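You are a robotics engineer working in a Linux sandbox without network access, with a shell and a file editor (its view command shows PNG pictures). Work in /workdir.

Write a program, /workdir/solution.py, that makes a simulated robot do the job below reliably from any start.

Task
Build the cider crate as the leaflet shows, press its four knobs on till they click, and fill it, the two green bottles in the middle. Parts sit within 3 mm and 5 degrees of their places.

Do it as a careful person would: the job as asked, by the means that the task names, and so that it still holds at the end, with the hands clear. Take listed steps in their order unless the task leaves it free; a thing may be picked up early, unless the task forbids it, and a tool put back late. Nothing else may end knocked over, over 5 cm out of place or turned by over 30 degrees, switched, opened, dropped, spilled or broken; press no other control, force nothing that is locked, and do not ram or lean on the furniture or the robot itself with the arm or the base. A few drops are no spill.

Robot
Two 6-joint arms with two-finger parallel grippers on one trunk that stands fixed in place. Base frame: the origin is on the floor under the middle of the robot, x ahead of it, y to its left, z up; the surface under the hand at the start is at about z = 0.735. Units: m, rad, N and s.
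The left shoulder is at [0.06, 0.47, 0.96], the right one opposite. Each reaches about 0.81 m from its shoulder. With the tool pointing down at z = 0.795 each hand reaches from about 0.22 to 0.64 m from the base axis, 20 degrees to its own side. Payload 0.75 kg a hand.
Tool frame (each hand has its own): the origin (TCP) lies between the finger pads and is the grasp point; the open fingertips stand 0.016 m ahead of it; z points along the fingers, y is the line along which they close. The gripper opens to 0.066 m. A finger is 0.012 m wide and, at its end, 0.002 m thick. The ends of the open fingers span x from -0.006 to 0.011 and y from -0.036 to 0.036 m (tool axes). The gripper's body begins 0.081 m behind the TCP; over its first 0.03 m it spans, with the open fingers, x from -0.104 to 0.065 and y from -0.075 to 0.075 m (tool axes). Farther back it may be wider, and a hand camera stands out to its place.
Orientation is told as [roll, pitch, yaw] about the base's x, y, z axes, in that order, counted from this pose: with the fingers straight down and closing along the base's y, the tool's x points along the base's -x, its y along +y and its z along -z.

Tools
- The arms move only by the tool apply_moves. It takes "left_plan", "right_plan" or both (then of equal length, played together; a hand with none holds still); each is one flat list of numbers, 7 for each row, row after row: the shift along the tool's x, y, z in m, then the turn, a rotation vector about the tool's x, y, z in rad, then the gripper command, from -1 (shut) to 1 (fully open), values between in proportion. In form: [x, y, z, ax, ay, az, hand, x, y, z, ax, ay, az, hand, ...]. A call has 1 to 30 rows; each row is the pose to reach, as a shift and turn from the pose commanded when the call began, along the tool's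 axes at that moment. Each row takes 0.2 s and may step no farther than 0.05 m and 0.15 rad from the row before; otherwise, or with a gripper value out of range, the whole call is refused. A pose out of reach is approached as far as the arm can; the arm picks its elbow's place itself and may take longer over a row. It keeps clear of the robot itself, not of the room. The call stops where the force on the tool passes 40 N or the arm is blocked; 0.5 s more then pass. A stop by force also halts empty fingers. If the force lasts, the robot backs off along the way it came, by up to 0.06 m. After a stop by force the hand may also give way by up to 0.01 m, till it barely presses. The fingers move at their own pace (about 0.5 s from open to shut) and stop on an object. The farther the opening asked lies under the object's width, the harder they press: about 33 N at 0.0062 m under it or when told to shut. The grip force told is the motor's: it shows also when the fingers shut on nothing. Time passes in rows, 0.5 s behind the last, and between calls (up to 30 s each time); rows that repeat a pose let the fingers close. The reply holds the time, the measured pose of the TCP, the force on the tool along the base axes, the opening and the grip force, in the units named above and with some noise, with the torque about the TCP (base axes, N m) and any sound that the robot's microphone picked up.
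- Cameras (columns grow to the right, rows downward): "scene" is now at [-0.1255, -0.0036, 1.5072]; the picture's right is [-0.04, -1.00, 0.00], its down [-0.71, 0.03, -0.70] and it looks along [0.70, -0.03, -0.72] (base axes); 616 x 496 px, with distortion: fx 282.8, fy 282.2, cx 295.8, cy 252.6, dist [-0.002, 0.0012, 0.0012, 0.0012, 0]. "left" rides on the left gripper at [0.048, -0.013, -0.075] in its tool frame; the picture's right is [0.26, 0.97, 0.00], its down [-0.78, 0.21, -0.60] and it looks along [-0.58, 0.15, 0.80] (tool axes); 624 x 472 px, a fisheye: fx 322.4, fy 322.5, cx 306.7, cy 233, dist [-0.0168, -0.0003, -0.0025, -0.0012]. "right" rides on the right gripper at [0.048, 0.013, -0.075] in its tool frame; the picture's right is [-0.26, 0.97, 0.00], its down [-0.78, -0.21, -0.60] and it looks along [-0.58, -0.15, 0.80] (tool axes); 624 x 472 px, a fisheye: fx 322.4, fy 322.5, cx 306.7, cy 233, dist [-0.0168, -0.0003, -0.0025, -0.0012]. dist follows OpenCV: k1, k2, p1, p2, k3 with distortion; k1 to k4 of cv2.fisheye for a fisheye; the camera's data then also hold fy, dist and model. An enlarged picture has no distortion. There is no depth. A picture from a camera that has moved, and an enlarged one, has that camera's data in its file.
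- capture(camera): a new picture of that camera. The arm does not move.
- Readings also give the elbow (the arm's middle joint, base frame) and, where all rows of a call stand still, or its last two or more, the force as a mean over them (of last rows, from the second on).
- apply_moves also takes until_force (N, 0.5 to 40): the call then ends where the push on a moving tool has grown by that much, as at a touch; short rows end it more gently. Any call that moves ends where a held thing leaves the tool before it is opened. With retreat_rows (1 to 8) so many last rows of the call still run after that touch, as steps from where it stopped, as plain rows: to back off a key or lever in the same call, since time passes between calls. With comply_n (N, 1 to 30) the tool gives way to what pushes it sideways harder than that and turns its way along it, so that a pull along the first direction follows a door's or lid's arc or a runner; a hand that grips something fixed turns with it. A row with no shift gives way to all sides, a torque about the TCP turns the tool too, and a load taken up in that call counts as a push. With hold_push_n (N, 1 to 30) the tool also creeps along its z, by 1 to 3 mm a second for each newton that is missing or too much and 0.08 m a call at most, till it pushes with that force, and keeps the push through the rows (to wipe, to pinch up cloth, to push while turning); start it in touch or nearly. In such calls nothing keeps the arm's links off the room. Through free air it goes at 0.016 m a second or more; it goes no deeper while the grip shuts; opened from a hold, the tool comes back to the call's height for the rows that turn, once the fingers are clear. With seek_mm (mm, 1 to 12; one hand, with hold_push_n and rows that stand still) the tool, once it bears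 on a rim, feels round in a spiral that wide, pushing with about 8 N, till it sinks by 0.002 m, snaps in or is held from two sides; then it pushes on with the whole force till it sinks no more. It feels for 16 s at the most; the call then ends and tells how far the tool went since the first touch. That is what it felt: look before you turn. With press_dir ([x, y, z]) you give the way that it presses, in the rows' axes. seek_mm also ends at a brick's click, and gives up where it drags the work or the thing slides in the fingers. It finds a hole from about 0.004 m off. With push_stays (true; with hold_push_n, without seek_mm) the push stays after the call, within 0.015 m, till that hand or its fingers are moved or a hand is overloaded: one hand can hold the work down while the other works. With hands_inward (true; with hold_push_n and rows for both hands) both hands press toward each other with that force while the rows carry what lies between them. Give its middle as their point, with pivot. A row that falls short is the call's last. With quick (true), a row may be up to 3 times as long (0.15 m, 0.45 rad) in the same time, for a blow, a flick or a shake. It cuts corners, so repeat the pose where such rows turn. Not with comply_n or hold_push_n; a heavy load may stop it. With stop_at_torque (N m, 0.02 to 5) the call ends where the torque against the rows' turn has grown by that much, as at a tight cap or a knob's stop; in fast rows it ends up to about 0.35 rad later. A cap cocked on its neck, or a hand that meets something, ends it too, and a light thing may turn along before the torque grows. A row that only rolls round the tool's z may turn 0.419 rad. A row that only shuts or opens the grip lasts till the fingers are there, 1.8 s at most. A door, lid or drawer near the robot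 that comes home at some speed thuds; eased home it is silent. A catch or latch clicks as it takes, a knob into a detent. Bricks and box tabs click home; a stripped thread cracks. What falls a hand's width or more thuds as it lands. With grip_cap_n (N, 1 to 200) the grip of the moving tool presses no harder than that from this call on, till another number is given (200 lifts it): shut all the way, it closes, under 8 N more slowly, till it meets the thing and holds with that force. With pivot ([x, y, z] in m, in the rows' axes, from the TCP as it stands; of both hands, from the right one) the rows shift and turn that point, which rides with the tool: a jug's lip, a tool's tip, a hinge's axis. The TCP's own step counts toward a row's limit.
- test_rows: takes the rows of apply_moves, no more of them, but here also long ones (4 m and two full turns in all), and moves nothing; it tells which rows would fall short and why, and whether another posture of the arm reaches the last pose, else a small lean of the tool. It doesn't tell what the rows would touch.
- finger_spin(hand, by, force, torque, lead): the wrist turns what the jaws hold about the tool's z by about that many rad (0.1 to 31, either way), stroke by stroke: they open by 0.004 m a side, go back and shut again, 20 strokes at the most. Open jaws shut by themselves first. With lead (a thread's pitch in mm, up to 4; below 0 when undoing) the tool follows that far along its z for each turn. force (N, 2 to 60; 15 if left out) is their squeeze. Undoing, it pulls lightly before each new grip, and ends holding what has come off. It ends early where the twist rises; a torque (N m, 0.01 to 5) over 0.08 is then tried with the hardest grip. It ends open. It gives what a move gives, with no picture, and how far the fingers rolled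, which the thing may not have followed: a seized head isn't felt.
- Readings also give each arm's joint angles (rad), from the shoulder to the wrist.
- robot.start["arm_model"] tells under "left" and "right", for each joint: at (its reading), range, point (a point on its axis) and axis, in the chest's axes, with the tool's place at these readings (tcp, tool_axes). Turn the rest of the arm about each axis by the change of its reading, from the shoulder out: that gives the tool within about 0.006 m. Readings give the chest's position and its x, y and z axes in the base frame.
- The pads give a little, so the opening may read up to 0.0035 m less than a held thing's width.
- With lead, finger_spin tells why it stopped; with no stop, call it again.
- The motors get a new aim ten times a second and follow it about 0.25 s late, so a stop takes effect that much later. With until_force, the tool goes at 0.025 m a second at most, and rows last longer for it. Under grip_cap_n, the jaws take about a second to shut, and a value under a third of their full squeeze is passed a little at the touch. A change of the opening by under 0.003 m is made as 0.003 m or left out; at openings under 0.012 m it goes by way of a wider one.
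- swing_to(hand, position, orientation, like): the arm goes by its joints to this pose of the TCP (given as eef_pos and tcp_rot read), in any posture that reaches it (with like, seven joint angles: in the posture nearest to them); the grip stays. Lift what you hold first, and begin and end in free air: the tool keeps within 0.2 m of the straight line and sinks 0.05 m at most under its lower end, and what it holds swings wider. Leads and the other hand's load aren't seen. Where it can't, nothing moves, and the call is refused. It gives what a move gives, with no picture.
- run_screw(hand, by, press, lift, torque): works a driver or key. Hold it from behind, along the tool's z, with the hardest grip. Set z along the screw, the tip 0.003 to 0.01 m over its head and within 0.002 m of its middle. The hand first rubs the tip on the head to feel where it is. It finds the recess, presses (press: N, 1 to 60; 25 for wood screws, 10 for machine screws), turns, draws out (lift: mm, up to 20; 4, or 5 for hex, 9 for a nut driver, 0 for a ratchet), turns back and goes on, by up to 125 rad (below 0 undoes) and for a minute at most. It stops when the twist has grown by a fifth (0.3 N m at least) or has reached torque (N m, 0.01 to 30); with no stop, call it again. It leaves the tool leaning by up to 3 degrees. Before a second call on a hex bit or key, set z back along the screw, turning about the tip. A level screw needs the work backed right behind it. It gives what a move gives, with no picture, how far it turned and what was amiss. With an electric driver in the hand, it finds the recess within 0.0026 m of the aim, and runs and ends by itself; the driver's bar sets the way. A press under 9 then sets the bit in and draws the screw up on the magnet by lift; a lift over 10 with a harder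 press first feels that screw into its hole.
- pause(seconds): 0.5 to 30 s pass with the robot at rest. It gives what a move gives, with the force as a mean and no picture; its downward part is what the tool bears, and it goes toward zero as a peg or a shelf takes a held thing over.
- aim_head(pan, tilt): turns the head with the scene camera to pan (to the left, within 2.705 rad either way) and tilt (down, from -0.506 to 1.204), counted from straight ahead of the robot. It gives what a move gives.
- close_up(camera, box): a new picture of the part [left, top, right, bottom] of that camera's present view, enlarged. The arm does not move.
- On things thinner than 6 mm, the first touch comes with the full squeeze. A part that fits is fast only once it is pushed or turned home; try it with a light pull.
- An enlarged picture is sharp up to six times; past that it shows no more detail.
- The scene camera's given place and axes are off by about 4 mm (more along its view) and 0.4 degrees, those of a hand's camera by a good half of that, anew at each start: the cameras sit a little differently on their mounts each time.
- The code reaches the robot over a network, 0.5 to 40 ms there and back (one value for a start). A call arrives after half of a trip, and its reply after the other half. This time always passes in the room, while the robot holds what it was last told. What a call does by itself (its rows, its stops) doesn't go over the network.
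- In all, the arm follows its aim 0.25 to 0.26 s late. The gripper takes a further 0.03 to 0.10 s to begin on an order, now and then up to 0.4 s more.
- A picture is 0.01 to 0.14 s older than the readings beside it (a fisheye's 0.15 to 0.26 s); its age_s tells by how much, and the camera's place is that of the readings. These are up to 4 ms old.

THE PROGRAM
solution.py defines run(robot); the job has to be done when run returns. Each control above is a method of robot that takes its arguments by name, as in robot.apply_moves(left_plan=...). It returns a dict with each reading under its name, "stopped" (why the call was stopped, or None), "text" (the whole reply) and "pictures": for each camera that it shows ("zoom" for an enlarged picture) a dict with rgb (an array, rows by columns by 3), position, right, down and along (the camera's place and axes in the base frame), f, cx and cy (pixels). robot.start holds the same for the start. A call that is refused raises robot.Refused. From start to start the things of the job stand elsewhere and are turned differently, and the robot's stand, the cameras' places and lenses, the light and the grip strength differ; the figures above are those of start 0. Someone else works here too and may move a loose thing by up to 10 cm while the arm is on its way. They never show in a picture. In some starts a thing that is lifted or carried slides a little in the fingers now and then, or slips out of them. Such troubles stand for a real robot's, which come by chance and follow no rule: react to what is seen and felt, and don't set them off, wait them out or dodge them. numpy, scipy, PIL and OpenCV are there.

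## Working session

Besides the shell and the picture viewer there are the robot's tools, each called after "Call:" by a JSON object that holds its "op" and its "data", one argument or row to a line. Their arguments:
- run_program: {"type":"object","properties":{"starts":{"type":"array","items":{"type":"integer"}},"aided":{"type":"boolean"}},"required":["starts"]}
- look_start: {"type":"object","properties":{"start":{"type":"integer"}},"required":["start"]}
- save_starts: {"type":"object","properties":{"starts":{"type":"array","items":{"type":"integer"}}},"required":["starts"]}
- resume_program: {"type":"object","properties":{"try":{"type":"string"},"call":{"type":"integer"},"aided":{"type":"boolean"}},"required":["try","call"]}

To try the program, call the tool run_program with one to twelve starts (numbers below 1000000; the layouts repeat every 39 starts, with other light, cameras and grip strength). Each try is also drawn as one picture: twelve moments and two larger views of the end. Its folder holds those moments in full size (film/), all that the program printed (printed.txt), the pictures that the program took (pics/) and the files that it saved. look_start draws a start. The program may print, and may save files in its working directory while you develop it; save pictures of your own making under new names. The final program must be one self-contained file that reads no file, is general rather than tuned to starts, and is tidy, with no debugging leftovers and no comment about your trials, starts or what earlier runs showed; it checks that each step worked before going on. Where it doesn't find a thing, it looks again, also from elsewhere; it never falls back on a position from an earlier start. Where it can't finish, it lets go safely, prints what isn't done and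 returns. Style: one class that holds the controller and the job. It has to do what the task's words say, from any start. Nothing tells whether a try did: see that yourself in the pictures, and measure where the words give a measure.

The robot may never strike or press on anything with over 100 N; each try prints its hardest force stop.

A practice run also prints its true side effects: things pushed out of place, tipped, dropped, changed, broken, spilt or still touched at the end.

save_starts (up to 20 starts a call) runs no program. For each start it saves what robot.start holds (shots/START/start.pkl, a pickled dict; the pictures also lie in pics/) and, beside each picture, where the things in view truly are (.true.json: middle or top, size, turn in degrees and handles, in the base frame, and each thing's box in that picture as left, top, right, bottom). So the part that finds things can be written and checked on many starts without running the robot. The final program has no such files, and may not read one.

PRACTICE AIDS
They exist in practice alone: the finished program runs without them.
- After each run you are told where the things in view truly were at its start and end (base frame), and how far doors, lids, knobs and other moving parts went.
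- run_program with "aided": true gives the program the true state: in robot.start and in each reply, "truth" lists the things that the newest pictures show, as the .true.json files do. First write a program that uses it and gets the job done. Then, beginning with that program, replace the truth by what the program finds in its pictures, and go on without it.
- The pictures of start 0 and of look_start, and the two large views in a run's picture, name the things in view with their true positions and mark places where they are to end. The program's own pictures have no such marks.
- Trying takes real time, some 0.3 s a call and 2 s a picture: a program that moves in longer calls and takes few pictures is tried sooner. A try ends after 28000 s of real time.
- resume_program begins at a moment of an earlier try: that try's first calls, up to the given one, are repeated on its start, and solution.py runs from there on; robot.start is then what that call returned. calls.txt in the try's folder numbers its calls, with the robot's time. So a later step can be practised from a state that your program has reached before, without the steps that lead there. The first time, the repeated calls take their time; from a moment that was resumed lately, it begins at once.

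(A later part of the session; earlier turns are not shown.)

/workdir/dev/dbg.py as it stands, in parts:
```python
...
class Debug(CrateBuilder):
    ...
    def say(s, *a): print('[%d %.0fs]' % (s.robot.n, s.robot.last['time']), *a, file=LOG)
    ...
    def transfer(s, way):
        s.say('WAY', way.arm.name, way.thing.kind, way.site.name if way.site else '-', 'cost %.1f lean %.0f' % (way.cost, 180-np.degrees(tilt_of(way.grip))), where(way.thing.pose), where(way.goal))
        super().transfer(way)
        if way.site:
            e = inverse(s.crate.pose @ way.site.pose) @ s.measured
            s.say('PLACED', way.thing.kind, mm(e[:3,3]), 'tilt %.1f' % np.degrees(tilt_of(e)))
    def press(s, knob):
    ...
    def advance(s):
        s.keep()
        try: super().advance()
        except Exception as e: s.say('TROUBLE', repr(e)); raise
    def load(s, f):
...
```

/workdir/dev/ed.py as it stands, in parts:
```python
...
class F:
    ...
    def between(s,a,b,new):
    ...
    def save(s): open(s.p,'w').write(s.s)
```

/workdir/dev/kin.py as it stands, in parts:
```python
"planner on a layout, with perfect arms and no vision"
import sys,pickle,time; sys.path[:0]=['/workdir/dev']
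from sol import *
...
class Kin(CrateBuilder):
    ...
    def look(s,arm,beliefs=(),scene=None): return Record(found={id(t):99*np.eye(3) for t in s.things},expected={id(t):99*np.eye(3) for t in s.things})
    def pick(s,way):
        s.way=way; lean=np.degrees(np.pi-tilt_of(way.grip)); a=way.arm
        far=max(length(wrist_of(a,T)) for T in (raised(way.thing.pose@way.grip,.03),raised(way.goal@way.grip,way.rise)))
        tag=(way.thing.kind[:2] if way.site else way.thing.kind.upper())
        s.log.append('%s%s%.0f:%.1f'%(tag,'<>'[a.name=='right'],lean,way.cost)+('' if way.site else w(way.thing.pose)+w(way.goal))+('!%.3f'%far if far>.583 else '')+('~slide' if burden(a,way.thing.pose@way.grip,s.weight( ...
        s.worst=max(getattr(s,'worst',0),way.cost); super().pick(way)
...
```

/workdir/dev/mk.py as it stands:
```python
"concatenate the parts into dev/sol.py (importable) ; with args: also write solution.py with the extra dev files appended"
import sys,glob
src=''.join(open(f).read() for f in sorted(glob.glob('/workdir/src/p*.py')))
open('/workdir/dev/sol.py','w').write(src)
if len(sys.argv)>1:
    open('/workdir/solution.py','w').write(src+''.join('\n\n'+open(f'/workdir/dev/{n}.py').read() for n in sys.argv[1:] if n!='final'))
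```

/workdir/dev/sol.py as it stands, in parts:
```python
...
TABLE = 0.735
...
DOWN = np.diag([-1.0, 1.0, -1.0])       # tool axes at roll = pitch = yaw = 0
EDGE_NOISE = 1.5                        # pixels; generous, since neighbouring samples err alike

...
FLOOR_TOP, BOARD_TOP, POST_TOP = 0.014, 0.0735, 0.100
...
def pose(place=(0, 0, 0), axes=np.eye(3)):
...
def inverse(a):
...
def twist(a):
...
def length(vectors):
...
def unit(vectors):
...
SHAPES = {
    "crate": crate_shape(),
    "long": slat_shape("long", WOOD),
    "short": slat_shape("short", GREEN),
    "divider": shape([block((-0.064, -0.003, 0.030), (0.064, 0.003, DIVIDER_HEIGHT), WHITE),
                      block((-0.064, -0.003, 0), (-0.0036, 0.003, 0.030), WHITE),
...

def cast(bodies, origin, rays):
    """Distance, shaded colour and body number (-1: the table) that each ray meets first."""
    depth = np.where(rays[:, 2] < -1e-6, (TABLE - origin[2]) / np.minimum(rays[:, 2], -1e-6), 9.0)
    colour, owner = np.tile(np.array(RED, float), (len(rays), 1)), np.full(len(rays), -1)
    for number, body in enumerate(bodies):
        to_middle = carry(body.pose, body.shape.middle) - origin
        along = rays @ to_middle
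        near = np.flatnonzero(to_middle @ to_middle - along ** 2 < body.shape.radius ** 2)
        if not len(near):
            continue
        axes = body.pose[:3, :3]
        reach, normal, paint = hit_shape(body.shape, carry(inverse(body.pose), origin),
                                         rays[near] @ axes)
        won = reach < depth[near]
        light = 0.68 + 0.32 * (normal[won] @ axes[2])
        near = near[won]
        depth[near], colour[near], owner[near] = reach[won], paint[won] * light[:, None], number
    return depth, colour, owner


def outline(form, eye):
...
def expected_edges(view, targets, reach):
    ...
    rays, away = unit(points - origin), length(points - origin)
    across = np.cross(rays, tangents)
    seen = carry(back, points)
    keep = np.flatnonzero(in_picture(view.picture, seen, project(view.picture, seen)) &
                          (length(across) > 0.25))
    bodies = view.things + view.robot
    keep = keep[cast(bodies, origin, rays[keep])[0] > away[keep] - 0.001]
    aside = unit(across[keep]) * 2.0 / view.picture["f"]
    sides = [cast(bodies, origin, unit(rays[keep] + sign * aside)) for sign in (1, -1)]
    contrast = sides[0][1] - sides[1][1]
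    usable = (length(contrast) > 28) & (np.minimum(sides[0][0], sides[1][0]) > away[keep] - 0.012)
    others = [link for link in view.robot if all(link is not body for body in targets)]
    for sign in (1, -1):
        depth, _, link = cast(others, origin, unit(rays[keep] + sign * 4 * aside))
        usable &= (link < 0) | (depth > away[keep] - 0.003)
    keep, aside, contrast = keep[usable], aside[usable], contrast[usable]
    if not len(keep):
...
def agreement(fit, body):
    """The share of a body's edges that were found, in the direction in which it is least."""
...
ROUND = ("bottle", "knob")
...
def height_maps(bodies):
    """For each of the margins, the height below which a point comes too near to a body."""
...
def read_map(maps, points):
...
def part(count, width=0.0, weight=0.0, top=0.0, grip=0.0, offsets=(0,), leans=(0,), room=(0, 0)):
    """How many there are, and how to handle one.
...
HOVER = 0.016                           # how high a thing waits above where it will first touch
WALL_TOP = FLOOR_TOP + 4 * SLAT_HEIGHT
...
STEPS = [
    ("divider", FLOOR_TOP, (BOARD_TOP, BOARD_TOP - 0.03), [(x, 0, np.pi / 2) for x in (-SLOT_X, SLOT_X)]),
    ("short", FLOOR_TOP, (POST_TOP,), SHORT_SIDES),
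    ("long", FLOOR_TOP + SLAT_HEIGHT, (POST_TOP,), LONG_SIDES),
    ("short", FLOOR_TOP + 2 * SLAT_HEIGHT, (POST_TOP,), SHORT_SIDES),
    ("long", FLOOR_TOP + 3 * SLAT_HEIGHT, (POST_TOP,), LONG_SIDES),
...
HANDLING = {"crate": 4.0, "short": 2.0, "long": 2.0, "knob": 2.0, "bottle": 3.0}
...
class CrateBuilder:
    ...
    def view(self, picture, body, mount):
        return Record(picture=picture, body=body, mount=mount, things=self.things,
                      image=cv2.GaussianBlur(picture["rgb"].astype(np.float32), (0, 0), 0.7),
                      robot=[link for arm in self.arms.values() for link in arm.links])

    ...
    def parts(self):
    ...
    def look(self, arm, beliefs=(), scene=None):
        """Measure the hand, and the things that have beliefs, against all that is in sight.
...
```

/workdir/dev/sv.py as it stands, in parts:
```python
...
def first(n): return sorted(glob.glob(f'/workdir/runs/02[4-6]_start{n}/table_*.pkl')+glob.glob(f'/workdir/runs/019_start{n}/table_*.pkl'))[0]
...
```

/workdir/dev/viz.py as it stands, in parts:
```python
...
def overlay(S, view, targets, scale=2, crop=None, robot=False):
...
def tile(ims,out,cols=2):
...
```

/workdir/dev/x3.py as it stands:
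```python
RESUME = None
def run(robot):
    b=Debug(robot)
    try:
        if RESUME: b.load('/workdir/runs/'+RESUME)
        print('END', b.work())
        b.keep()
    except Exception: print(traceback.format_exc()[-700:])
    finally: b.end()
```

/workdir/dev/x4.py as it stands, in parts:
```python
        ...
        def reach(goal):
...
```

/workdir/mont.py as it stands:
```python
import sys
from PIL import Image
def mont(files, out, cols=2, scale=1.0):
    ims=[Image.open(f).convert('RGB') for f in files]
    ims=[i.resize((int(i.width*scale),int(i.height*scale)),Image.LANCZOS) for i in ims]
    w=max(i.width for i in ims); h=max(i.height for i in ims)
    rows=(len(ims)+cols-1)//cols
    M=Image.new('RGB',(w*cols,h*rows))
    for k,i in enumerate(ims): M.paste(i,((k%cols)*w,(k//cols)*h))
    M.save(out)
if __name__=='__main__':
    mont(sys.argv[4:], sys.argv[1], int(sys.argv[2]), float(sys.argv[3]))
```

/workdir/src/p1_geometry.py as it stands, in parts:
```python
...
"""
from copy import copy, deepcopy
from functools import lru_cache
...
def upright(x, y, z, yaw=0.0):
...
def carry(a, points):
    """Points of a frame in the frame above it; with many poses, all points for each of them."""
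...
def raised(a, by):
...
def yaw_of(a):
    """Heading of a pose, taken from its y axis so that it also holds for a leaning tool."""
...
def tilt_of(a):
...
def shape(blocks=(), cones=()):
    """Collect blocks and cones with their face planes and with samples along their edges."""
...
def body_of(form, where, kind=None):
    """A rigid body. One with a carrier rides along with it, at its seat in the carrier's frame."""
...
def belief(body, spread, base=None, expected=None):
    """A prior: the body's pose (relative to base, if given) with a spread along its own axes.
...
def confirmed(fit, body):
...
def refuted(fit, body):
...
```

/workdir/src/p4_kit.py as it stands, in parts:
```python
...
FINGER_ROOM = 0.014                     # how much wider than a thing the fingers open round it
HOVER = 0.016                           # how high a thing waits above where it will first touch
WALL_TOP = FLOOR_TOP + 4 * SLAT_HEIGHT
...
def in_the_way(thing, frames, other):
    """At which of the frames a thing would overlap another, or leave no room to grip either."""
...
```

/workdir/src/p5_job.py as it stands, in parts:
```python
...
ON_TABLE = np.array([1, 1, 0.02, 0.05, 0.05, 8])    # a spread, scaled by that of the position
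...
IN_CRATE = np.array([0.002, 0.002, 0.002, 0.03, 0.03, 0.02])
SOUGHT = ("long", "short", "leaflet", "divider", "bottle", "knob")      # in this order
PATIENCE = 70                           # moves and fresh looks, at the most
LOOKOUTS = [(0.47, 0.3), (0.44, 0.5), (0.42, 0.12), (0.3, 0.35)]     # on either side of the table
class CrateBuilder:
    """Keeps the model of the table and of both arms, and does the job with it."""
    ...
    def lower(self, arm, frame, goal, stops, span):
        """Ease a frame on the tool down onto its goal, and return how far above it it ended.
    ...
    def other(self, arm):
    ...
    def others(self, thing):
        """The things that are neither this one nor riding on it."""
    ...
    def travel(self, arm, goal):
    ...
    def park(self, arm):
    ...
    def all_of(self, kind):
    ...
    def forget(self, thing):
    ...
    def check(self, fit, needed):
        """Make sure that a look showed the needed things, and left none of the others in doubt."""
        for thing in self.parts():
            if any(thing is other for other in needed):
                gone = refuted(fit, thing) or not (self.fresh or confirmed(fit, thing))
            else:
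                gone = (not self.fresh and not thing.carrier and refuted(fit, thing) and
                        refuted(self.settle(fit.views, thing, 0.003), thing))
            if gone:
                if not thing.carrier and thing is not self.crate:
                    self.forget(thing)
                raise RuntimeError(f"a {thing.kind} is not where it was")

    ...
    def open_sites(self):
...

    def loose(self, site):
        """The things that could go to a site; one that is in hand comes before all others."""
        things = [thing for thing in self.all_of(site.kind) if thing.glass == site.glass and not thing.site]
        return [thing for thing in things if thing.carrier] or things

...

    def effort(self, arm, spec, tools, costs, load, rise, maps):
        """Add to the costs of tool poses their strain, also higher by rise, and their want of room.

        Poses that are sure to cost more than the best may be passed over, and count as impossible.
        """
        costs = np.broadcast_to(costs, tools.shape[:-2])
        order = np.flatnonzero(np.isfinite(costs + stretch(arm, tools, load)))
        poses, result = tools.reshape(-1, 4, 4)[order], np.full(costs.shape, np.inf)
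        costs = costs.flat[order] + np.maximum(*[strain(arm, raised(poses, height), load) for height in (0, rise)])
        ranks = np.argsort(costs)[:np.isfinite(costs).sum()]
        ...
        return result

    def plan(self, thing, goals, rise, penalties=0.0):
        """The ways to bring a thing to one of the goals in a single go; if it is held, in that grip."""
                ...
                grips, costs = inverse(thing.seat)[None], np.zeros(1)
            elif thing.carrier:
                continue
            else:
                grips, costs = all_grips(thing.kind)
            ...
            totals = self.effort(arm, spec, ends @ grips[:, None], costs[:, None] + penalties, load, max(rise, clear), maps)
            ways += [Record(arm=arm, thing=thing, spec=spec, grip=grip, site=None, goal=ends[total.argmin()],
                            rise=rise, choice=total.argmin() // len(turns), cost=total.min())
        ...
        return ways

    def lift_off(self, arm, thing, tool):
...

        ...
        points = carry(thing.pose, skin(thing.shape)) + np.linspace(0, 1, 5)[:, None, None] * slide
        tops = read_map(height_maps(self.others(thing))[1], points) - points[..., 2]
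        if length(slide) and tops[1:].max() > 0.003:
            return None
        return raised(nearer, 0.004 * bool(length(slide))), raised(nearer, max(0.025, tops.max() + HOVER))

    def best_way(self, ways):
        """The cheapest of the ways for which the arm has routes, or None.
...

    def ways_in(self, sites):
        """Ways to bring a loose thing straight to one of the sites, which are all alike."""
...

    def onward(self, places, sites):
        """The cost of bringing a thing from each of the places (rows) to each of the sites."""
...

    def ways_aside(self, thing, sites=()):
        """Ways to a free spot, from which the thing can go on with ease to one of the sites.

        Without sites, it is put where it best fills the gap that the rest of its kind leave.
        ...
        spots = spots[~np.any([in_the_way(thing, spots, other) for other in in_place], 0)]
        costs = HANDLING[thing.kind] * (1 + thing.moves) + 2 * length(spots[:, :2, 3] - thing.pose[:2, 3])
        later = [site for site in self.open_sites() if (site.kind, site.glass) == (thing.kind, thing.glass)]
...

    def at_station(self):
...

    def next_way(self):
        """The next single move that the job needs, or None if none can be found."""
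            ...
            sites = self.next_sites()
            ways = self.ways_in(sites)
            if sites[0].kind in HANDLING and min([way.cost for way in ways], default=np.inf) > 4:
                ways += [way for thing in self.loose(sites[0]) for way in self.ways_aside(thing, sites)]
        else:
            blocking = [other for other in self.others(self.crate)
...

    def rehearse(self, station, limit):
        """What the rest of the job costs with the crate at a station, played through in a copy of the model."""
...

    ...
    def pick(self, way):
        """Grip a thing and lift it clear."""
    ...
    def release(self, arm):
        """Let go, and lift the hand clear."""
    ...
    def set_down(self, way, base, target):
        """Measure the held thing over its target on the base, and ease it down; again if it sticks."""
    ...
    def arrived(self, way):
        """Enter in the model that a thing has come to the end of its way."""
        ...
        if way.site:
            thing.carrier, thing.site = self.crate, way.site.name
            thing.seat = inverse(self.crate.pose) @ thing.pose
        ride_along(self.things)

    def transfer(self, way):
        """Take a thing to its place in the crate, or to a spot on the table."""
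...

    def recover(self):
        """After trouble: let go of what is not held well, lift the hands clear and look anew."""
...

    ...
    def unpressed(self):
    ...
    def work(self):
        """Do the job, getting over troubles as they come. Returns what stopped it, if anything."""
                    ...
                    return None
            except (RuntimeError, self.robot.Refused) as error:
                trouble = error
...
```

View /workdir/v/a.jpg

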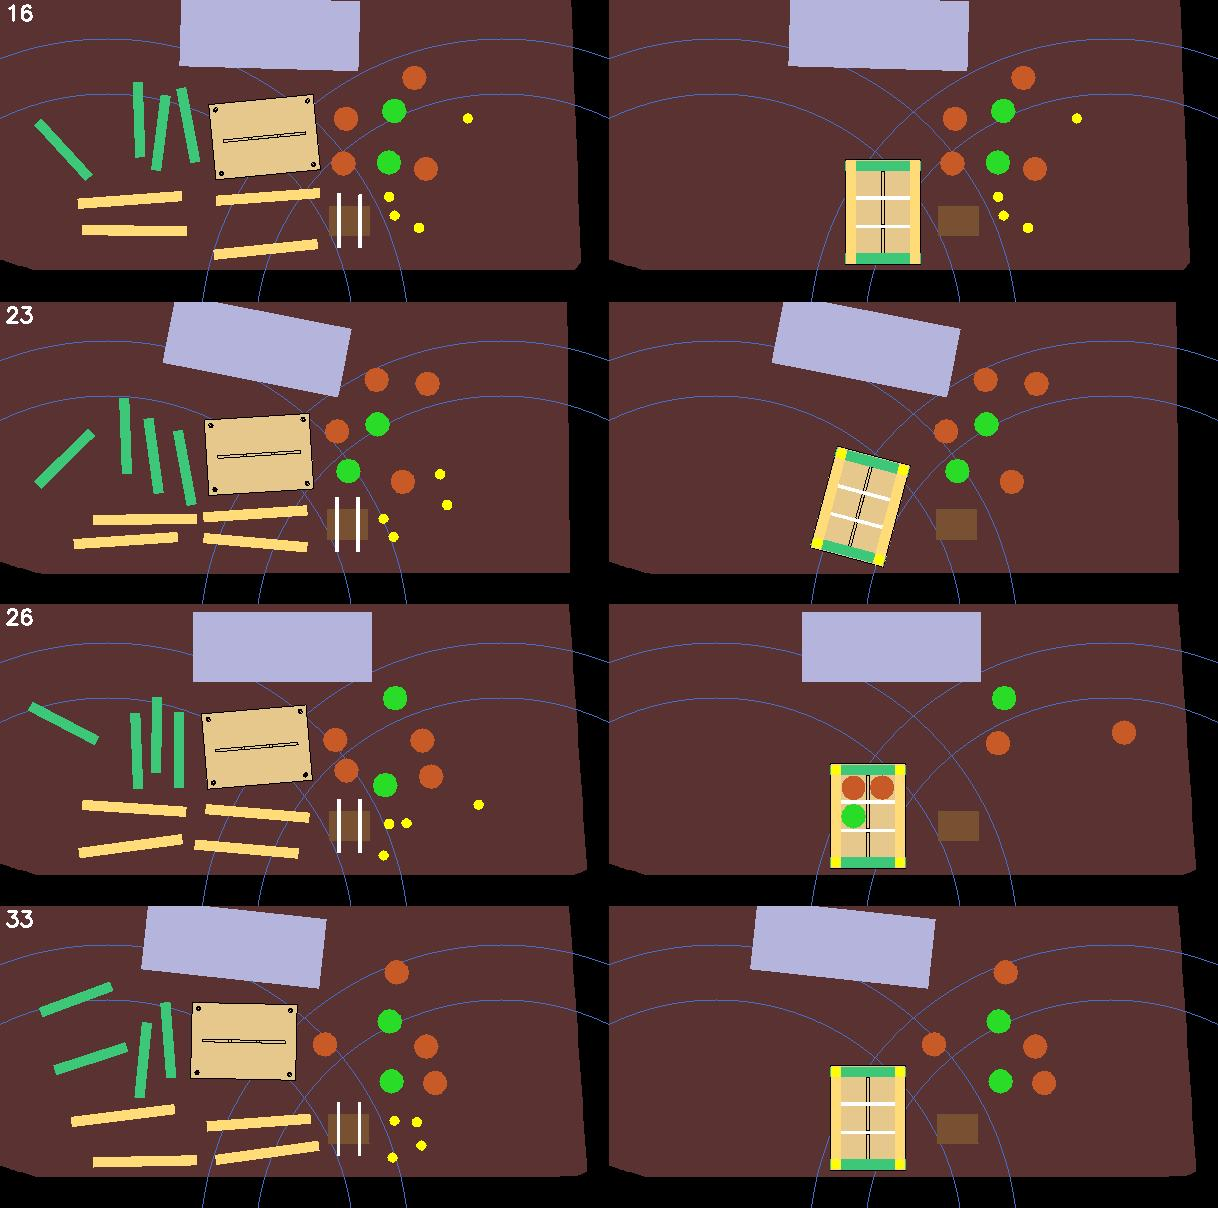

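```bash
cd /workdir; export OMP_NUM_THREADS=1; python - <<'E'
import sys; sys.path.insert(0,'/workdir/dev'); from ed import *
f=F('src/p5_job.py')
f.between('    def loose(self, site):','    def effort(','''    def under_way(self):
        """The things that are in a hand, or wait in the crate for the other hand."""
        return [thing for thing in self.things if thing.carrier and not thing.site and thing is not self.crate]

    def loose(self, site):
        """The things that could go to a site; one that is under way comes before all others."""
        def fitting(things):
            return [thing for thing in things if (thing.kind, thing.glass, thing.site) == (site.kind, site.glass, None)]

        return fitting(self.under_way()) or fitting(self.things)

    def free_sites(self):
        """The open sites of the step in hand, but for any at which a thing is waiting."""
        sites, waiting = self.open_sites(), [thing.seat for thing in self.under_way() if thing.carrier is self.crate]
        return [site for site in sites if site.step == sites[0].step and
                all(length((seat - site.pose)[:3, 3]) > 0.03 for seat in waiting)]

    def next_sites(self):
        """The sites to fill next; for knobs and bottles only the one farthest from them."""
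        sites = self.free_sites()
        if sites[0].kind not in ROUND:
            return sites
        stock = np.mean([thing.pose[:3, 3] for thing in self.all_of(sites[0].kind) if not thing.site], 0)
        shoulder = min((arm.shoulder for arm in self.arms.values()), key=lambda point: length(point - stock))
        return [max(sites, key=lambda site: (any(thing.glass == site.glass for thing in self.under_way()),
                                             length((self.crate.pose @ site.pose)[:3, 3] - shoulder)))]

''')
f.rep('''            elif thing.carrier:
                continue
''','''            elif self.other(arm).held is thing:
                continue
''')
f.rep('''grip=grip, site=None, goal''','''grip=grip, site=None, final=False, goal''')
f.rep('''        tops = read_map(height_maps(self.others(thing))[1], points) - points[..., 2]
''','''        tops = read_map(height_maps(self.others(thing))[1], points) - points[..., 2]
        if thing.carrier is self.crate:
            tops[:] = TABLE + (WALL_TOP if thing.kind == "bottle" else POST_TOP) - thing.pose[2, 3]
''')
f.between('    def ways_in(self, sites):','    def onward(','''    def ways_in(self, things, sites, penalties=None):
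        """Ways to bring things straight to one of the sites: to stay, or with penalties only to wait."""
        goals = self.crate.pose @ np.array([site.pose for site in sites])
        ways = [way for thing in things for way in
                self.plan(thing, goals, sites[0].entries[0] + HOVER, 0.0 if penalties is None else penalties)]
        for way in ways:
            way.site, way.final = sites[way.choice], penalties is None
        return ways

''')
f.rep('''            ways = self.ways_in(sites)
            if sites[0].kind in HANDLING and min([way.cost for way in ways], default=np.inf) > 4:
                ways += [way for thing in self.loose(sites[0]) for way in self.ways_aside(thing, sites)]
''','''            kind, things = sites[0].kind, self.loose(sites[0])
            ways = self.ways_in(things, sites)
            if kind in HANDLING and min([way.cost for way in ways], default=np.inf) > 4:
                ways += [way for thing in things for way in self.ways_aside(thing, sites)]
                spare = [site for site in self.free_sites() if all(site is not other for other in sites)]
                if spare and not any(thing.carrier is self.crate for thing in things):
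                    onward = self.onward(self.crate.pose @ np.array([site.pose for site in spare]), sites)
                    ways += self.ways_in(things, spare, HANDLING[kind] + onward.min(1))
''')
f.rep('''            thing.carrier, thing.site = self.crate, way.site.name
''','''            thing.carrier, thing.site = self.crate, way.site.name if way.final or thing.pressed else None
''')
f.rep('''                if not thing.carrier and thing is not self.crate:
                    self.forget(thing)''','''                if not thing.site and thing is not self.crate:
                    self.forget(thing)''')
f=F('dev/kin.py')
f.rep("tag=(way.thing.kind[:2] if way.site else way.thing.kind.upper())","tag=(way.thing.kind[:2] if way.final else '@'*bool(way.site)+way.thing.kind.upper())")
f=F('dev/dbg.py')
f.rep("way.site.name if way.site else '-',","way.site.name if way.site else '-', '' if way.final else 'RELAY',")
E
python dev/mk.py; (python dev/kin.py 9 16 23 21 11 > /tmp/kin/a.txt 2>&1 & python dev/kin.py 26 30 33 22 34 > /tmp/kin/b.txt 2>&1; wait);  cat /tmp/kin/*.txt | sed -E 's/\{[^}]*\}//g; s/ +/ /g; s/(di|sh|lo)[<>][0-9]+:[01]\.[0-9] //g; s/\([^)]*\)\(/(/g'
```

```text
9 38s 19 worst 4.6 LONG>0:3.3(0.365 -0.625 180) LONG>10:3.4(0.565 -0.625 -150) CRATE>42:4.6(0.384 -0.052 -165) sh<30:2.8 kn>34:1.5 kn>12:0.6 kn>0:0.3 FAIL there is no way to bring a knob to its place knob
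16 23s 30 worst 4.0 LONG<0:3.5(0.390 0.625 30) LONG>20:3.7(0.440 -0.450 120) CRATE<35:2.2(0.366 0.074 -0) @KNOB>0:2.6 kn<0:0.6 kn>34:1.2 kn>34:1.0 kn>0:0.3 @BOTTLE>20:3.2 bo<10:0.0 @BOTTLE>20:3.2 bo<0:0.0 bo>45:2.0 bo>52:3.6 bo>38:0.7 bo>45:4.0~slide
23 18s 30 worst 6.1 LONG<0:3.2(0.390 0.550 90) LONG<0:3.5(0.565 0.650 -60) CRATE<24:1.0(0.366 0.092 -0) @KNOB>0:2.6 kn<0:0.6 kn>34:1.3 kn>34:1.1 kn>0:0.3 @BOTTLE>30:3.5 bo<10:0.0 @BOTTLE>30:3.4 bo<0:0.0 bo>52:5.2 bo>52:4.8 bo>38:0.7 bo>52:6.1~slide
21 25s 29 worst 4.1 LONG>10:3.5(0.515 -0.425 -90) LONG>30:4.1(0.590 -0.600 -150) CRATE<35:2.1(0.366 0.038 -0) @KNOB>0:2.7 kn<12:0.7 kn>24:0.9 kn>24:0.9 kn>0:0.7 @BOTTLE>10:3.2 bo<20:0.2 bo>45:1.3 bo>38:0.7 bo>30:0.4 bo>20:0.2 bo>38:0.7
11 26s 29 worst 6.3 LONG<0:3.3(0.440 0.600 90) LONG<0:3.5(0.340 0.600 90) CRATE<24:1.1(0.348 0.074 -0) @KNOB>0:2.6 kn<0:0.6 kn>34:1.0 kn>24:1.1 kn>34:1.2 @BOTTLE>20:3.2 bo<10:0.0 bo>52:3.4 bo>45:1.3 bo>38:1.1 bo>30:0.4 bo>52:6.3~slide
26 19s 29 worst 3.5 LONG<0:3.3(0.440 0.575 90) LONG<0:3.5(0.340 0.600 90) CRATE<35:1.3(0.366 0.074 -0) kn<42:1.8 kn>34:1.2 kn>34:1.3 kn>0:0.4 @BOTTLE>20:3.2 bo<10:0.0 @BOTTLE>20:3.2 bo<0:0.0 bo>45:2.0 bo>45:1.5 bo>45:2.9 bo>38:2.3
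30 18s 30 worst 4.3 LONG<0:3.4(0.365 0.600 30) LONG>40:4.3(0.565 -0.400 -90) CRATE<35:1.6(0.366 0.074 -0) @KNOB>0:2.6 kn<0:0.6 kn>34:1.1 kn>34:1.5 kn>0:0.3 @BOTTLE>20:3.2 bo<10:0.0 @BOTTLE>20:3.2 bo<0:0.0 bo>45:2.0 bo>52:2.1 bo>45:3.5~slide bo>45:2.5
33 18s 30 worst 7.8 LONG<0:3.4(0.390 0.625 30) LONG>20:3.7(0.565 -0.400 -120) BOTTLE>45:7.8(0.440 -0.400 15) CRATE<35:1.5(0.366 0.074 180) sh<20:2.5 kn<42:3.5 kn>34:1.2 kn>24:0.9 kn>0:0.3 @BOTTLE>20:3.2 bo<10:0.0 @BOTTLE>20:3.2 bo<0:0.0 bo>45:2.0 bo>45:1.5 bo>38:0.7 bo>52:6.5~slide
22 31s 30 worst 7.6 LONG<0:3.0(0.465 0.600 90) LONG<0:3.0(0.365 0.625 90) CRATE<35:3.2(0.366 0.128 180) kn<34:1.4 kn>42:2.3 kn>34:1.2 kn>12:0.4 BOTTLE>0:3.8(0.290 -0.050 -0) bo<20:0.2 BOTTLE>0:3.6(0.290 -0.050 30) bo<20:0.2 @BOTTLE>38:3.9 bo<10:0.1 bo<45:5.4~slide bo>52:7.6~slide bo>52:7.4~slide
34 26s 29 worst 9.2 LONG>30:3.9(0.290 -0.200 -90) LONG>30:4.3(0.490 -0.500 120) CRATE<42:3.7(0.384 0.038 -0) @KNOB>0:2.7 kn<12:0.7 kn>24:0.7 kn>24:0.6 kn>42:1.3 @BOTTLE>20:3.4 bo<20:0.2 bo>45:1.9 bo>38:0.9 bo>45:1.8 bo>52:9.2~slide bo>52:6.7~slide
```

```bash
cd /workdir; export OMP_NUM_THREADS=1; python dev/top.py 9
```

```text
(no output)
```

View /workdir/v/a.jpg

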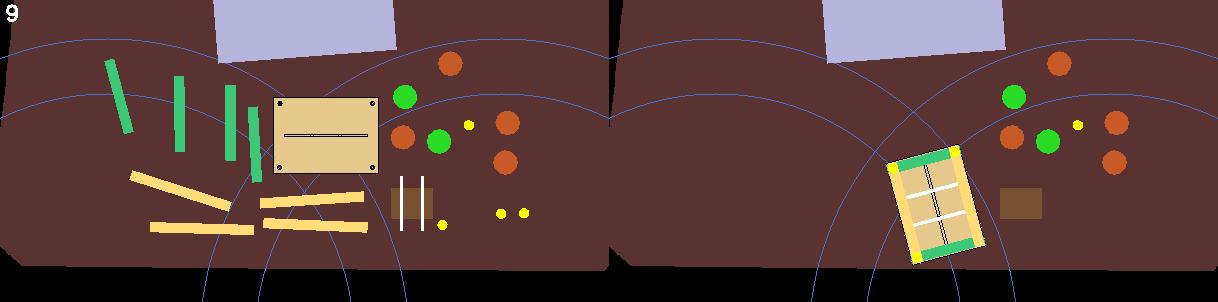

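```bash
cd /workdir; export OMP_NUM_THREADS=1; python - <<'E'
import sys; sys.path.insert(0,'/workdir/dev'); from ed import *
f=F('src/p5_job.py')
f.rep('''    def ways_aside(self, thing, sites=()):
        """Ways to a free spot, from which the thing can go on with ease to one of the sites.
''','''    def ways_aside(self, thing, sites=(), shunned=()):
        """Ways to a free spot, from which the thing can go on with ease to one of the sites.
''')
f.rep('''        costs = HANDLING[thing.kind] * (1 + thing.moves)''','''        for place in shunned:
            spots = spots[length((spots - place)[:, :2, 3]) > ELBOW_ROOM + 0.02]
        costs = HANDLING[thing.kind] * (1 + thing.moves)''')
f.between('    def next_way(self):','    def rehearse(','''    def ways_on(self, sites):
        """Ways toward the sites: straight there or, where that is hard, to the other hand."""
        kind, things = sites[0].kind, self.loose(sites[0])
        ways = self.ways_in(things, sites)
        if kind in HANDLING and min([way.cost for way in ways], default=np.inf) > 4:
            ways += [way for thing in things for way in self.ways_aside(thing, sites)]
            spare = [site for site in self.free_sites() if all(site is not other for other in sites)]
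            if spare and not any(thing.carrier is self.crate for thing in things):
                onward = self.onward(self.crate.pose @ np.array([site.pose for site in spare]), sites)
                ways += self.ways_in(things, spare, HANDLING[kind] + onward.min(1))
        return ways

    def make_room(self, things):
        """A way to take off a bottle that stands near one of the things, or None."""
        places = [thing.pose for thing in things]
        gaps = [(min(length((bottle.pose - place)[:2, 3]) for place in places), bottle)
                for bottle in self.all_of("bottle") if not bottle.carrier]
        for gap, bottle in sorted(gaps, key=lambda pair: pair[0]):
            way = 0 < gap < ELBOW_ROOM and self.best_way(self.ways_aside(bottle, (), places))
            if way:
                return way
        return None

    def next_way(self):
        """The next single move that the job needs, or None if none can be found."""
        if self.at_station():
            sites = self.next_sites()
            things, ways = self.loose(sites[0]), self.ways_on(sites)
        else:
            things = [other for other in self.others(self.crate)
                      if other.kind in HANDLING and in_the_way(self.crate, self.station, other)]
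            ways = ([way for thing in things for way in self.ways_aside(thing)] if things else
                    self.plan(self.crate, self.station[None], HOVER))
        held = next((arm.held for arm in self.arms.values() if arm.held), None)
        if not held:
            return self.best_way(ways) or self.make_room(things or [self.crate])
        hopeful = self.setbacks < 2 or held.kind not in HANDLING
        way = hopeful and self.best_way([way for way in ways if way.thing is held])
        return way or held.kind in HANDLING and self.best_way(self.ways_aside(held))

''')
f=F('src/p4_kit.py')
f.rep('''HOVER = 0.016 ''','''ELBOW_ROOM = 0.16                       # a bottle that is nearer to a thing may be in the hand's way
HOVER = 0.016 ''')
E
python dev/mk.py; python dev/kin.py 9 | sed -E 's/\{[^}]*\}//g; s/ +/ /g; s/(di|sh|lo)[<>][0-9]+:[01]\.[0-9] //g'
```

```text
9 21s 28 worst 4.6 LONG>0:3.3(0.335 -0.025 -92)(0.365 -0.625 180) LONG>10:3.4(0.395 -0.017 -86)(0.565 -0.625 -150) CRATE>42:4.6(0.549 -0.050 -90)(0.384 -0.052 -165) sh<30:2.8 kn>34:1.5 kn>12:0.6 kn>0:0.3 BOTTLE>0:3.4(0.534 -0.319 -0)(0.390 -0.375 -0) kn>0:0.6 bo>38:0.7 bo>20:0.2 bo>20:0.2 bo>38:2.0 bo>0:0.0 bo>45:4.6~slide
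```

```bash
cd /workdir; for s in 1 2 5; do grep -B3 PLACED runs/019_start$s/log.txt | sed -E 's/ +/ /g; s/\[ /[/g; s/ \]/]/g' | awk '/PLACED/{print k, $3, $4,$5,$6,$8, "|", a, "|", c} /sd/{ if ($3=="crate") c=$(NF-1)" "$NF; else a=$(NF-1)" "$NF}' | awk '{print $0}' | tr '\n' ';' ; echo; echo; done
```

```text
 PLACED divider [0.3 -0.4 tilt | 131/155 0.83 | 498/604 0.77; PLACED divider [0.5 -0.5 tilt | 138/160 0.83 | 672/812 0.80; PLACED short [0.2 -0.8 tilt | 92/152 0.45 | 343/458 0.68; PLACED short [0.3 0.3 tilt | 150/178 0.66 | 605/819 0.60; PLACED long [-0.3 -0.5 tilt | 133/135 0.98 | 606/755 0.77; PLACED long [-0.4 0.6 tilt | 137/139 0.98 | 576/816 0.61; PLACED short [-0.1 0.6 tilt | 92/175 0.44 | 504/696 0.62; PLACED short [1.2 0.9 tilt | 130/174 0.68 | 708/986 0.61; PLACED long [-1.1 0.4 tilt | 153/155 0.98 | 654/907 0.66; PLACED long [-0.7 -0.8 tilt | 113/121 0.93 | 553/820 0.51;

 PLACED divider [-0.2 0.4 tilt | 137/162 0.67 | 614/702 0.86; PLACED divider [-0.1 0.1 tilt | 136/155 0.84 | 750/858 0.85; PLACED short [0.8 0.2 tilt | 127/145 0.63 | 684/859 0.74; PLACED long [0.2 0.3 tilt | 138/140 0.98 | 590/804 0.67; PLACED long [0.5 0.3 tilt | 142/142 0.99 | 577/791 0.69; PLACED short [-0.4 0.6 tilt | 113/180 0.56 | 521/682 0.66;

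 PLACED divider [-0.5 0.6 tilt | 137/160 0.81 | 572/650 0.83; PLACED divider [0.1 -0.3 tilt | 133/163 0.71 | 747/846 0.85; PLACED short [-0.2 -0.2 tilt | 79/136 0.50 | 336/424 0.71; PLACED short [0.8 0.5 tilt | 120/139 0.67 | 669/842 0.71; PLACED long [-1. -0.5 tilt | 135/135 1.00 | 550/775 0.64; PLACED long [-0. -0.2 tilt | 144/145 1.00 | 587/801 0.65; PLACED short [0.6 0.8 tilt | 83/171 0.37 | 469/684 0.53; PLACED short [0.6 -0.1 tilt | 107/144 0.73 | 818/1035 0.70; PLACED long [-0.4 -0. tilt | 146/148 0.98 | 716/919 0.71; PLACED long [-0.3 -0.6 tilt | 146/150 0.96 | 725/997 0.68; PLACED knob [-0.2 0.2 tilt | 31/57 0.42 | 738/1106 0.44; PLACED knob [-0.8 0.1 tilt | 32/61 0.49 | 606/1068 0.40; PLACED knob [-0.9 -0.2 tilt | 56/77 0.63 | 676/975 0.54; PLACED knob [-0.7 -0.1 tilt | 45/69 0.58 | 602/873 0.59; PLACED bottle [0.6 -0.2 tilt | 81/97 0.68 | 602/837 0.58; PLACED bottle [-0.7 -0.5 tilt | 57/85 0.60 | 715/992 0.60; PLACED bottle [0.2 2. tilt | 94/104 0.85 | 801/1080 0.66; PLACED bottle [-1. 1.7 tilt | 48/56 0.85 | 600/901 0.51; PLACED bottle [0.8 -0.1 tilt | 68/88 0.67 | 893/1197 0.65;
```

```bash
cd /workdir; grep -n "PLACED" runs/019_start5/log.txt | awk '{print $1,$4}' | sed -E 's/^[0-9]+:\[//' | tr '\n' ' '; n1=$(grep "PLACED short" runs/019_start5/log.txt | sed -n 3p | sed -E 's/^\[([0-9]+).*/\1/'); n2=$(grep "PLACED knob" runs/019_start5/log.txt | sed -n 2p | sed -E 's/^\[([0-9]+).*/\1/'); python mont.py v/a.jpg 1 1 runs/019_start5/look_0$n1.jpg runs/019_start5/look_0$n2.jpg
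```

```text
116 divider 149 divider 186 short 222 short 254 long 287 long 316 short 348 short 377 long 409 long 446 knob 479 knob 513 knob 547 knob 580 bottle 614 bottle 645 bottle 680 bottle 712 bottle 
```

View /workdir/v/a.jpg

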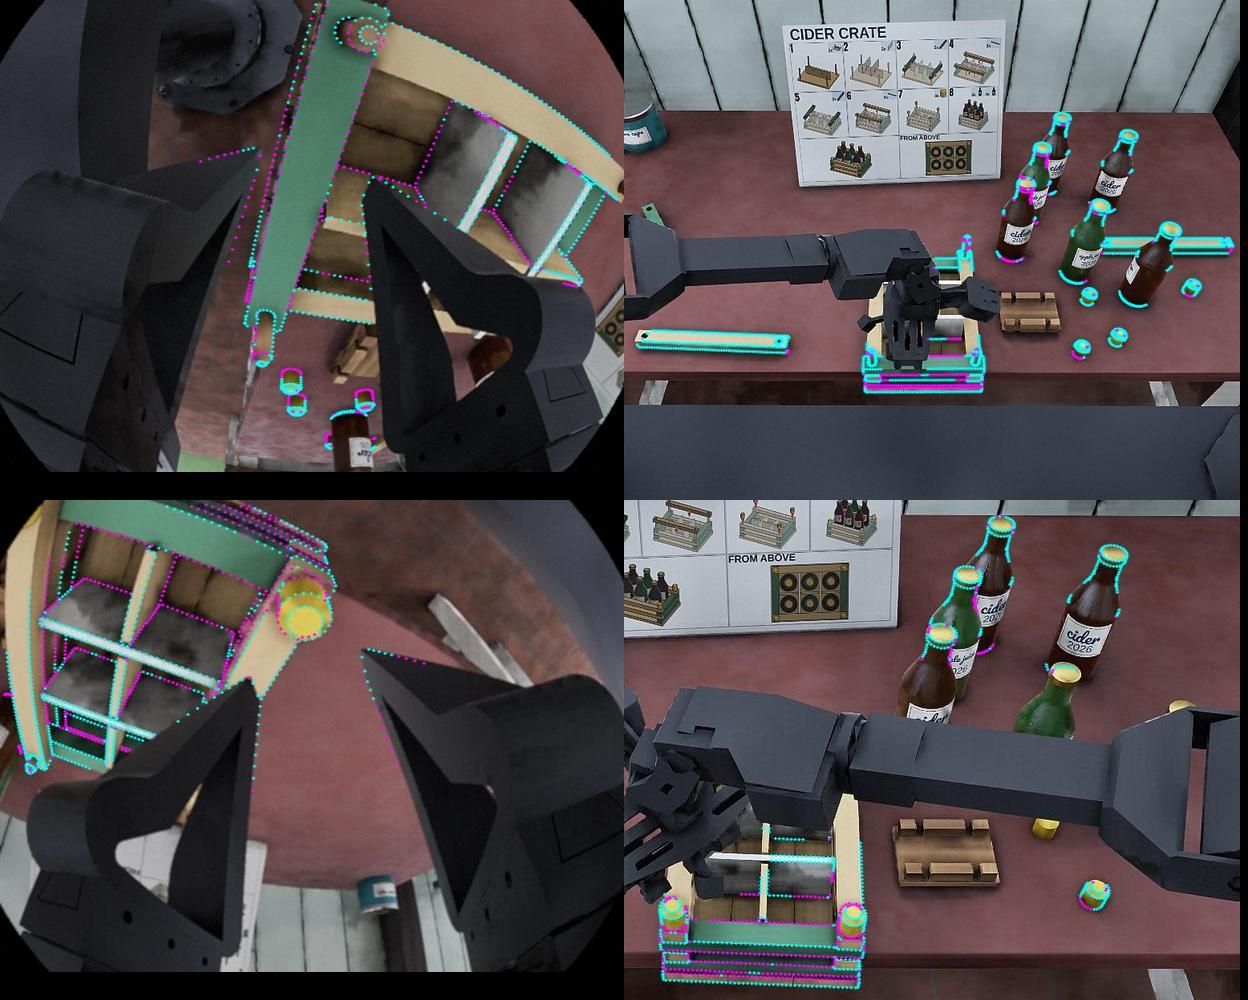

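```bash
cd /workdir; export OMP_NUM_THREADS=1; cp -r src dev/src_bak_2; python - <<'E'
import sys; sys.path.insert(0,'/workdir/dev'); from ed import *
f=F('src/p1_geometry.py')
f.rep('''def cast(bodies, origin, rays):
    """Distance, shaded colour and body number (-1: the table) that each ray meets first."""
''','''def cast(bodies, origin, rays, rims=None):
    """Distance, shaded colour and body number (-1: the table) that each ray meets first.

    rims is a map of the heights below which the bodies form pits, which are the darker the deeper.
    """
''')
f.rep('''        near = near[won]
''','''        near = near[won]
        if rims is not None:
            points = origin + reach[won, None] * rays[near] + 0.004 * normal[won] @ axes.T
            light *= DARK + (1 - DARK) * np.exp(np.minimum(points[:, 2] - read_map(rims, points), 0) / DEEP)
''')
f.rep("unit(rays[keep] + sign * aside)) for sign","unit(rays[keep] + sign * aside), view.rims) for sign")
f.rep("EDGE_NOISE = 1.5 ","DARK, DEEP = 0.3, 0.03\nEDGE_NOISE = 1.5 ")
f=F('src/p5_job.py')
f.rep('''        return Record(picture=picture, body=body, mount=mount, things=self.things,
''','''        built = [thing for thing in self.things if thing.site or thing is self.crate]
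        rims = cv2.morphologyEx(height_maps(built)[0], cv2.MORPH_CLOSE, np.ones((31, 31), np.uint8))
        return Record(picture=picture, body=body, mount=mount, things=self.things, rims=rims,
''')
E
python dev/mk.py; cat > dev/relook.py <<'E'
"replay saved looks"
import sys,pickle,glob,re; sys.path[:0]=['/workdir/dev']
import sol; from sol import *
import viz
S=Record(**vars(sol))
class Re(CrateBuilder):
    def __init__(s,f):
        before,s.pics=pickle.load(open(f,'rb')); s.things,s.arms,s.head,s.crate,name,s.beliefs=pickle.loads(before); s.arm=s.arms[name]
        for t in s.things: t.shape=SHAPES[t.glass or t.kind]
    def hand_view(s,arm): return s.view(s.pics[0],arm.hand,arm.mount)
    def scene_view(s,p): return s.view(s.pics[1],s.head,pose())
    def go(s): s.fit=s.look(s.arm,s.beliefs,0 if len(s.pics)>1 else None); return s.fit
    def draw(s,f): viz.tile([viz.overlay(S,v,s.parts()+[s.arm.hand],1) for v in s.fit.views],f,2)
def placed(run): return [f'{run}/look_{int(re.match(r".(\d+)",l)[1]):04d}.pkl' for l in open(run+'/log.txt') if 'PLACED' in l]
if __name__=='__main__':
  F=placed('/workdir/runs/019_start5')+placed('/workdir/runs/019_start1')[2:]
  for sol.DARK,sol.DEEP in eval(sys.argv[1]):
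    R=[]
    for f in F:
        b=Re(f); t=b.beliefs[0].body; e=b.beliefs[0].expected; r=b.go(); d=twist(inverse(e)@inverse(b.crate.pose)@t.pose)
        R.append((agreement(r,t),agreement(r,b.crate),np.trace(r.found[id(b.crate)]),1e3*length(d[:3])))
    R=np.array(R); print(sol.DARK,sol.DEEP,'mean',R.mean(0).round(2),'min',R.min(0).round(2)[:2],'max',R.max(0).round(1)[3],flush=True)
E
python dev/relook.py "[(1,.03),(.3,.03),(.15,.03)]" & python dev/relook.py "[(.15,.015),(.3,.015),(.1,.05)]"; wait
```

```text
1 0.03 mean [  0.73   0.63 628.92   1.07] min [0.37 0.4 ] max 2.9
0.15 0.015 mean [  0.75   0.77 748.39   1.01] min [0.42 0.57] max 2.9
0.3 0.03 mean [  0.75   0.76 711.98   1.01] min [0.41 0.59] max 2.9
0.3 0.015 mean [  0.75   0.76 732.09   1.01] min [0.33 0.54] max 2.9
0.15 0.03 mean [  0.75   0.76 725.78   1.01] min [0.35 0.58] max 2.9
0.1 0.05 mean [  0.75   0.75 711.38   1.  ] min [0.41 0.59] max 2.9
```

```bash
cd /workdir; export OMP_NUM_THREADS=1; python - <<'E'
import sys; sys.path.insert(0,'/workdir/dev'); from ed import *
f=F('src/p1_geometry.py')
f.rep("DARK, DEEP = 0.3, 0.03\n","")
f.rep("light *= DARK + (1 - DARK) * np.exp(np.minimum(points[:, 2] - read_map(rims, points), 0) / DEEP)","light *= 0.15 + 0.85 * np.exp(np.minimum(points[:, 2] - read_map(rims, points), 0) / 0.015)")
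f=F('src/p5_job.py')
f.rep('''        """The open sites of the step in hand, but for any at which a thing is waiting."""
        sites, waiting = self.open_sites(), [thing.seat for thing in self.under_way() if thing.carrier is self.crate]
        return [site for site in sites if site.step == sites[0].step and
                all(length((seat - site.pose)[:3, 3]) > 0.03 for seat in waiting)]
''','''        """The open sites of the step in hand; those at which a thing is waiting come last."""
        sites = [site for site in self.open_sites() if site.step == self.open_sites()[0].step]
        waiting = [thing.seat for thing in self.under_way() if thing.carrier is self.crate]
        return [site for site in sites
                if all(length((seat - site.pose)[:2, 3]) > 0.03 for seat in waiting)] or sites
''')
f.rep('''            tops[:] = TABLE + (WALL_TOP if thing.kind == "bottle" else POST_TOP) - thing.pose[2, 3]
''','''            tops[:] = TABLE + next(rims[0] for kind, _, rims, _ in STEPS if kind == thing.kind) - thing.pose[2, 3]
''')
f.rep("costs = HANDLING[thing.kind] * (1 + thing.moves)","costs = HANDLING.get(thing.kind, 0) * (1 + thing.moves)")
f.between('    def transfer(self, way):','    def recover(','''    def inspect(self, way, base, target):
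        """See that a thing that was let go is there, and tell whether it sits as it should."""
        thing = way.thing
        points = np.concatenate([carry(part.pose, part.shape.points) for part in self.parts()])
        for doubt in (1, 4):
            thing.pose = base.pose @ target
            fit = self.look(way.arm, [belief(thing, doubt * IN_CRATE, base), belief(base, 0.002 * ON_TABLE)]
                            if way.site else [belief(thing, doubt * 0.003 * ON_TABLE)], points)
            if not refuted(fit, thing):
                break
        else:
            self.forget(thing)
            raise RuntimeError(f"a {thing.kind} is not where it was put")
        off = inverse(base.pose @ target) @ thing.pose
        sits = length(off[:3, 3]) < SEATED[0] + 0.002 * (thing.kind in ROUND) and tilt_of(off) < SEATED[1]
        if way.site and thing.kind != "bottle" and (sits or not confirmed(fit, thing)):
            thing.pose = base.pose @ target
        return fit, sits or not confirmed(fit, thing)

    def transfer(self, way):
        """Take a thing to its place in the crate, or to a spot on the table."""
        arm, thing = way.arm, way.thing
        base = self.crate if way.site else body_of(None, pose())
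        target = inverse(base.pose) @ way.goal
        self.park(self.other(arm))
        if not arm.held:
            self.pick(way)
        self.travel(arm, raised(way.goal, max(way.rise, 0.025)) @ inverse(thing.seat))
        self.snapped = False
        self.set_down(way, base, target)
        thing.pose, thing.pressed = base.pose @ target, self.snapped
        self.release(arm)
        self.fresh = False
        fit, sits = self.inspect(way, base, target)
        way.final &= sits or thing.moves > 3
        self.arrived(way)
        if way.final:
            self.setbacks = 0
        self.check(fit, [])

''')
f.rep("PATIENCE = 70 ","SEATED = 0.003, np.radians(5)           # how far a part may be off its place, and tilted\nPATIENCE = 70 ")
f.rep('''            except (RuntimeError, self.robot.Refused) as error:''','''            except Exception as error:''')
f.s+='''
    def let_go(self, arm):
        """Put down what a hand still holds: on a free spot or, failing that, where it is."""
        thing = arm.held
        self.station = self.crate.pose
        with suppress(Exception):
            self.transfer(self.best_way(self.ways_aside(thing)))
        if arm.held:
            stops = [(height, None) for height in np.arange(thing.pose[2, 3] - TABLE, -0.004, -0.004)]
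            self.lower(arm, thing.seat, upright(*thing.pose[:2, 3], TABLE, yaw_of(thing.pose)), stops, 0.03)
            self.release(arm)

    def run(self):
        """Do the job, or as much of it as can be done, and say how it ended."""
        trouble = self.work()
        if not trouble:
            print("The crate is built, its knobs have clicked and it is filled.")
            return
        for arm in self.arms.values():
            with suppress(Exception):
                if arm.held:
                    self.let_go(arm)
                self.park(arm)
        left = [site.kind for site in self.open_sites()]
        print(f"Stopped: {trouble}. Knobs not pressed home: {len(self.unpressed())}. Not in place:",
              ", ".join(f"{left.count(kind)} x {kind}" for kind in dict.fromkeys(left)) or "nothing")


def run(robot):
    CrateBuilder(robot).run()
'''
f.save()
f=F('src/p1_geometry.py'); f.rep("from copy import","from contextlib import suppress\nfrom copy import")
f=F('dev/dbg.py')
f.rep("except Exception as e: s.say('TROUBLE', repr(e)); raise","except Exception as e: s.say('TROUBLE', repr(e), '' if isinstance(e, RuntimeError) else traceback.format_exc()); raise")
f.rep("s.say('PLACED', way.thing.kind,","s.say('PLACED', way.thing.kind, way.final,")
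f=F('dev/x3.py'); f.rep("print('END', b.work())","b.run()")
f=F('dev/kin.py'); f.rep("    def pick(s,way):","    def inspect(s,way,base,target): return s.look(way.arm),True\n    def pick(s,way):")
E
python dev/mk.py dbg x3; python dev/kin.py 16 | cut -c1-30
```

```text
16 27s 30 worst 4.0 {(0.366 0.
```

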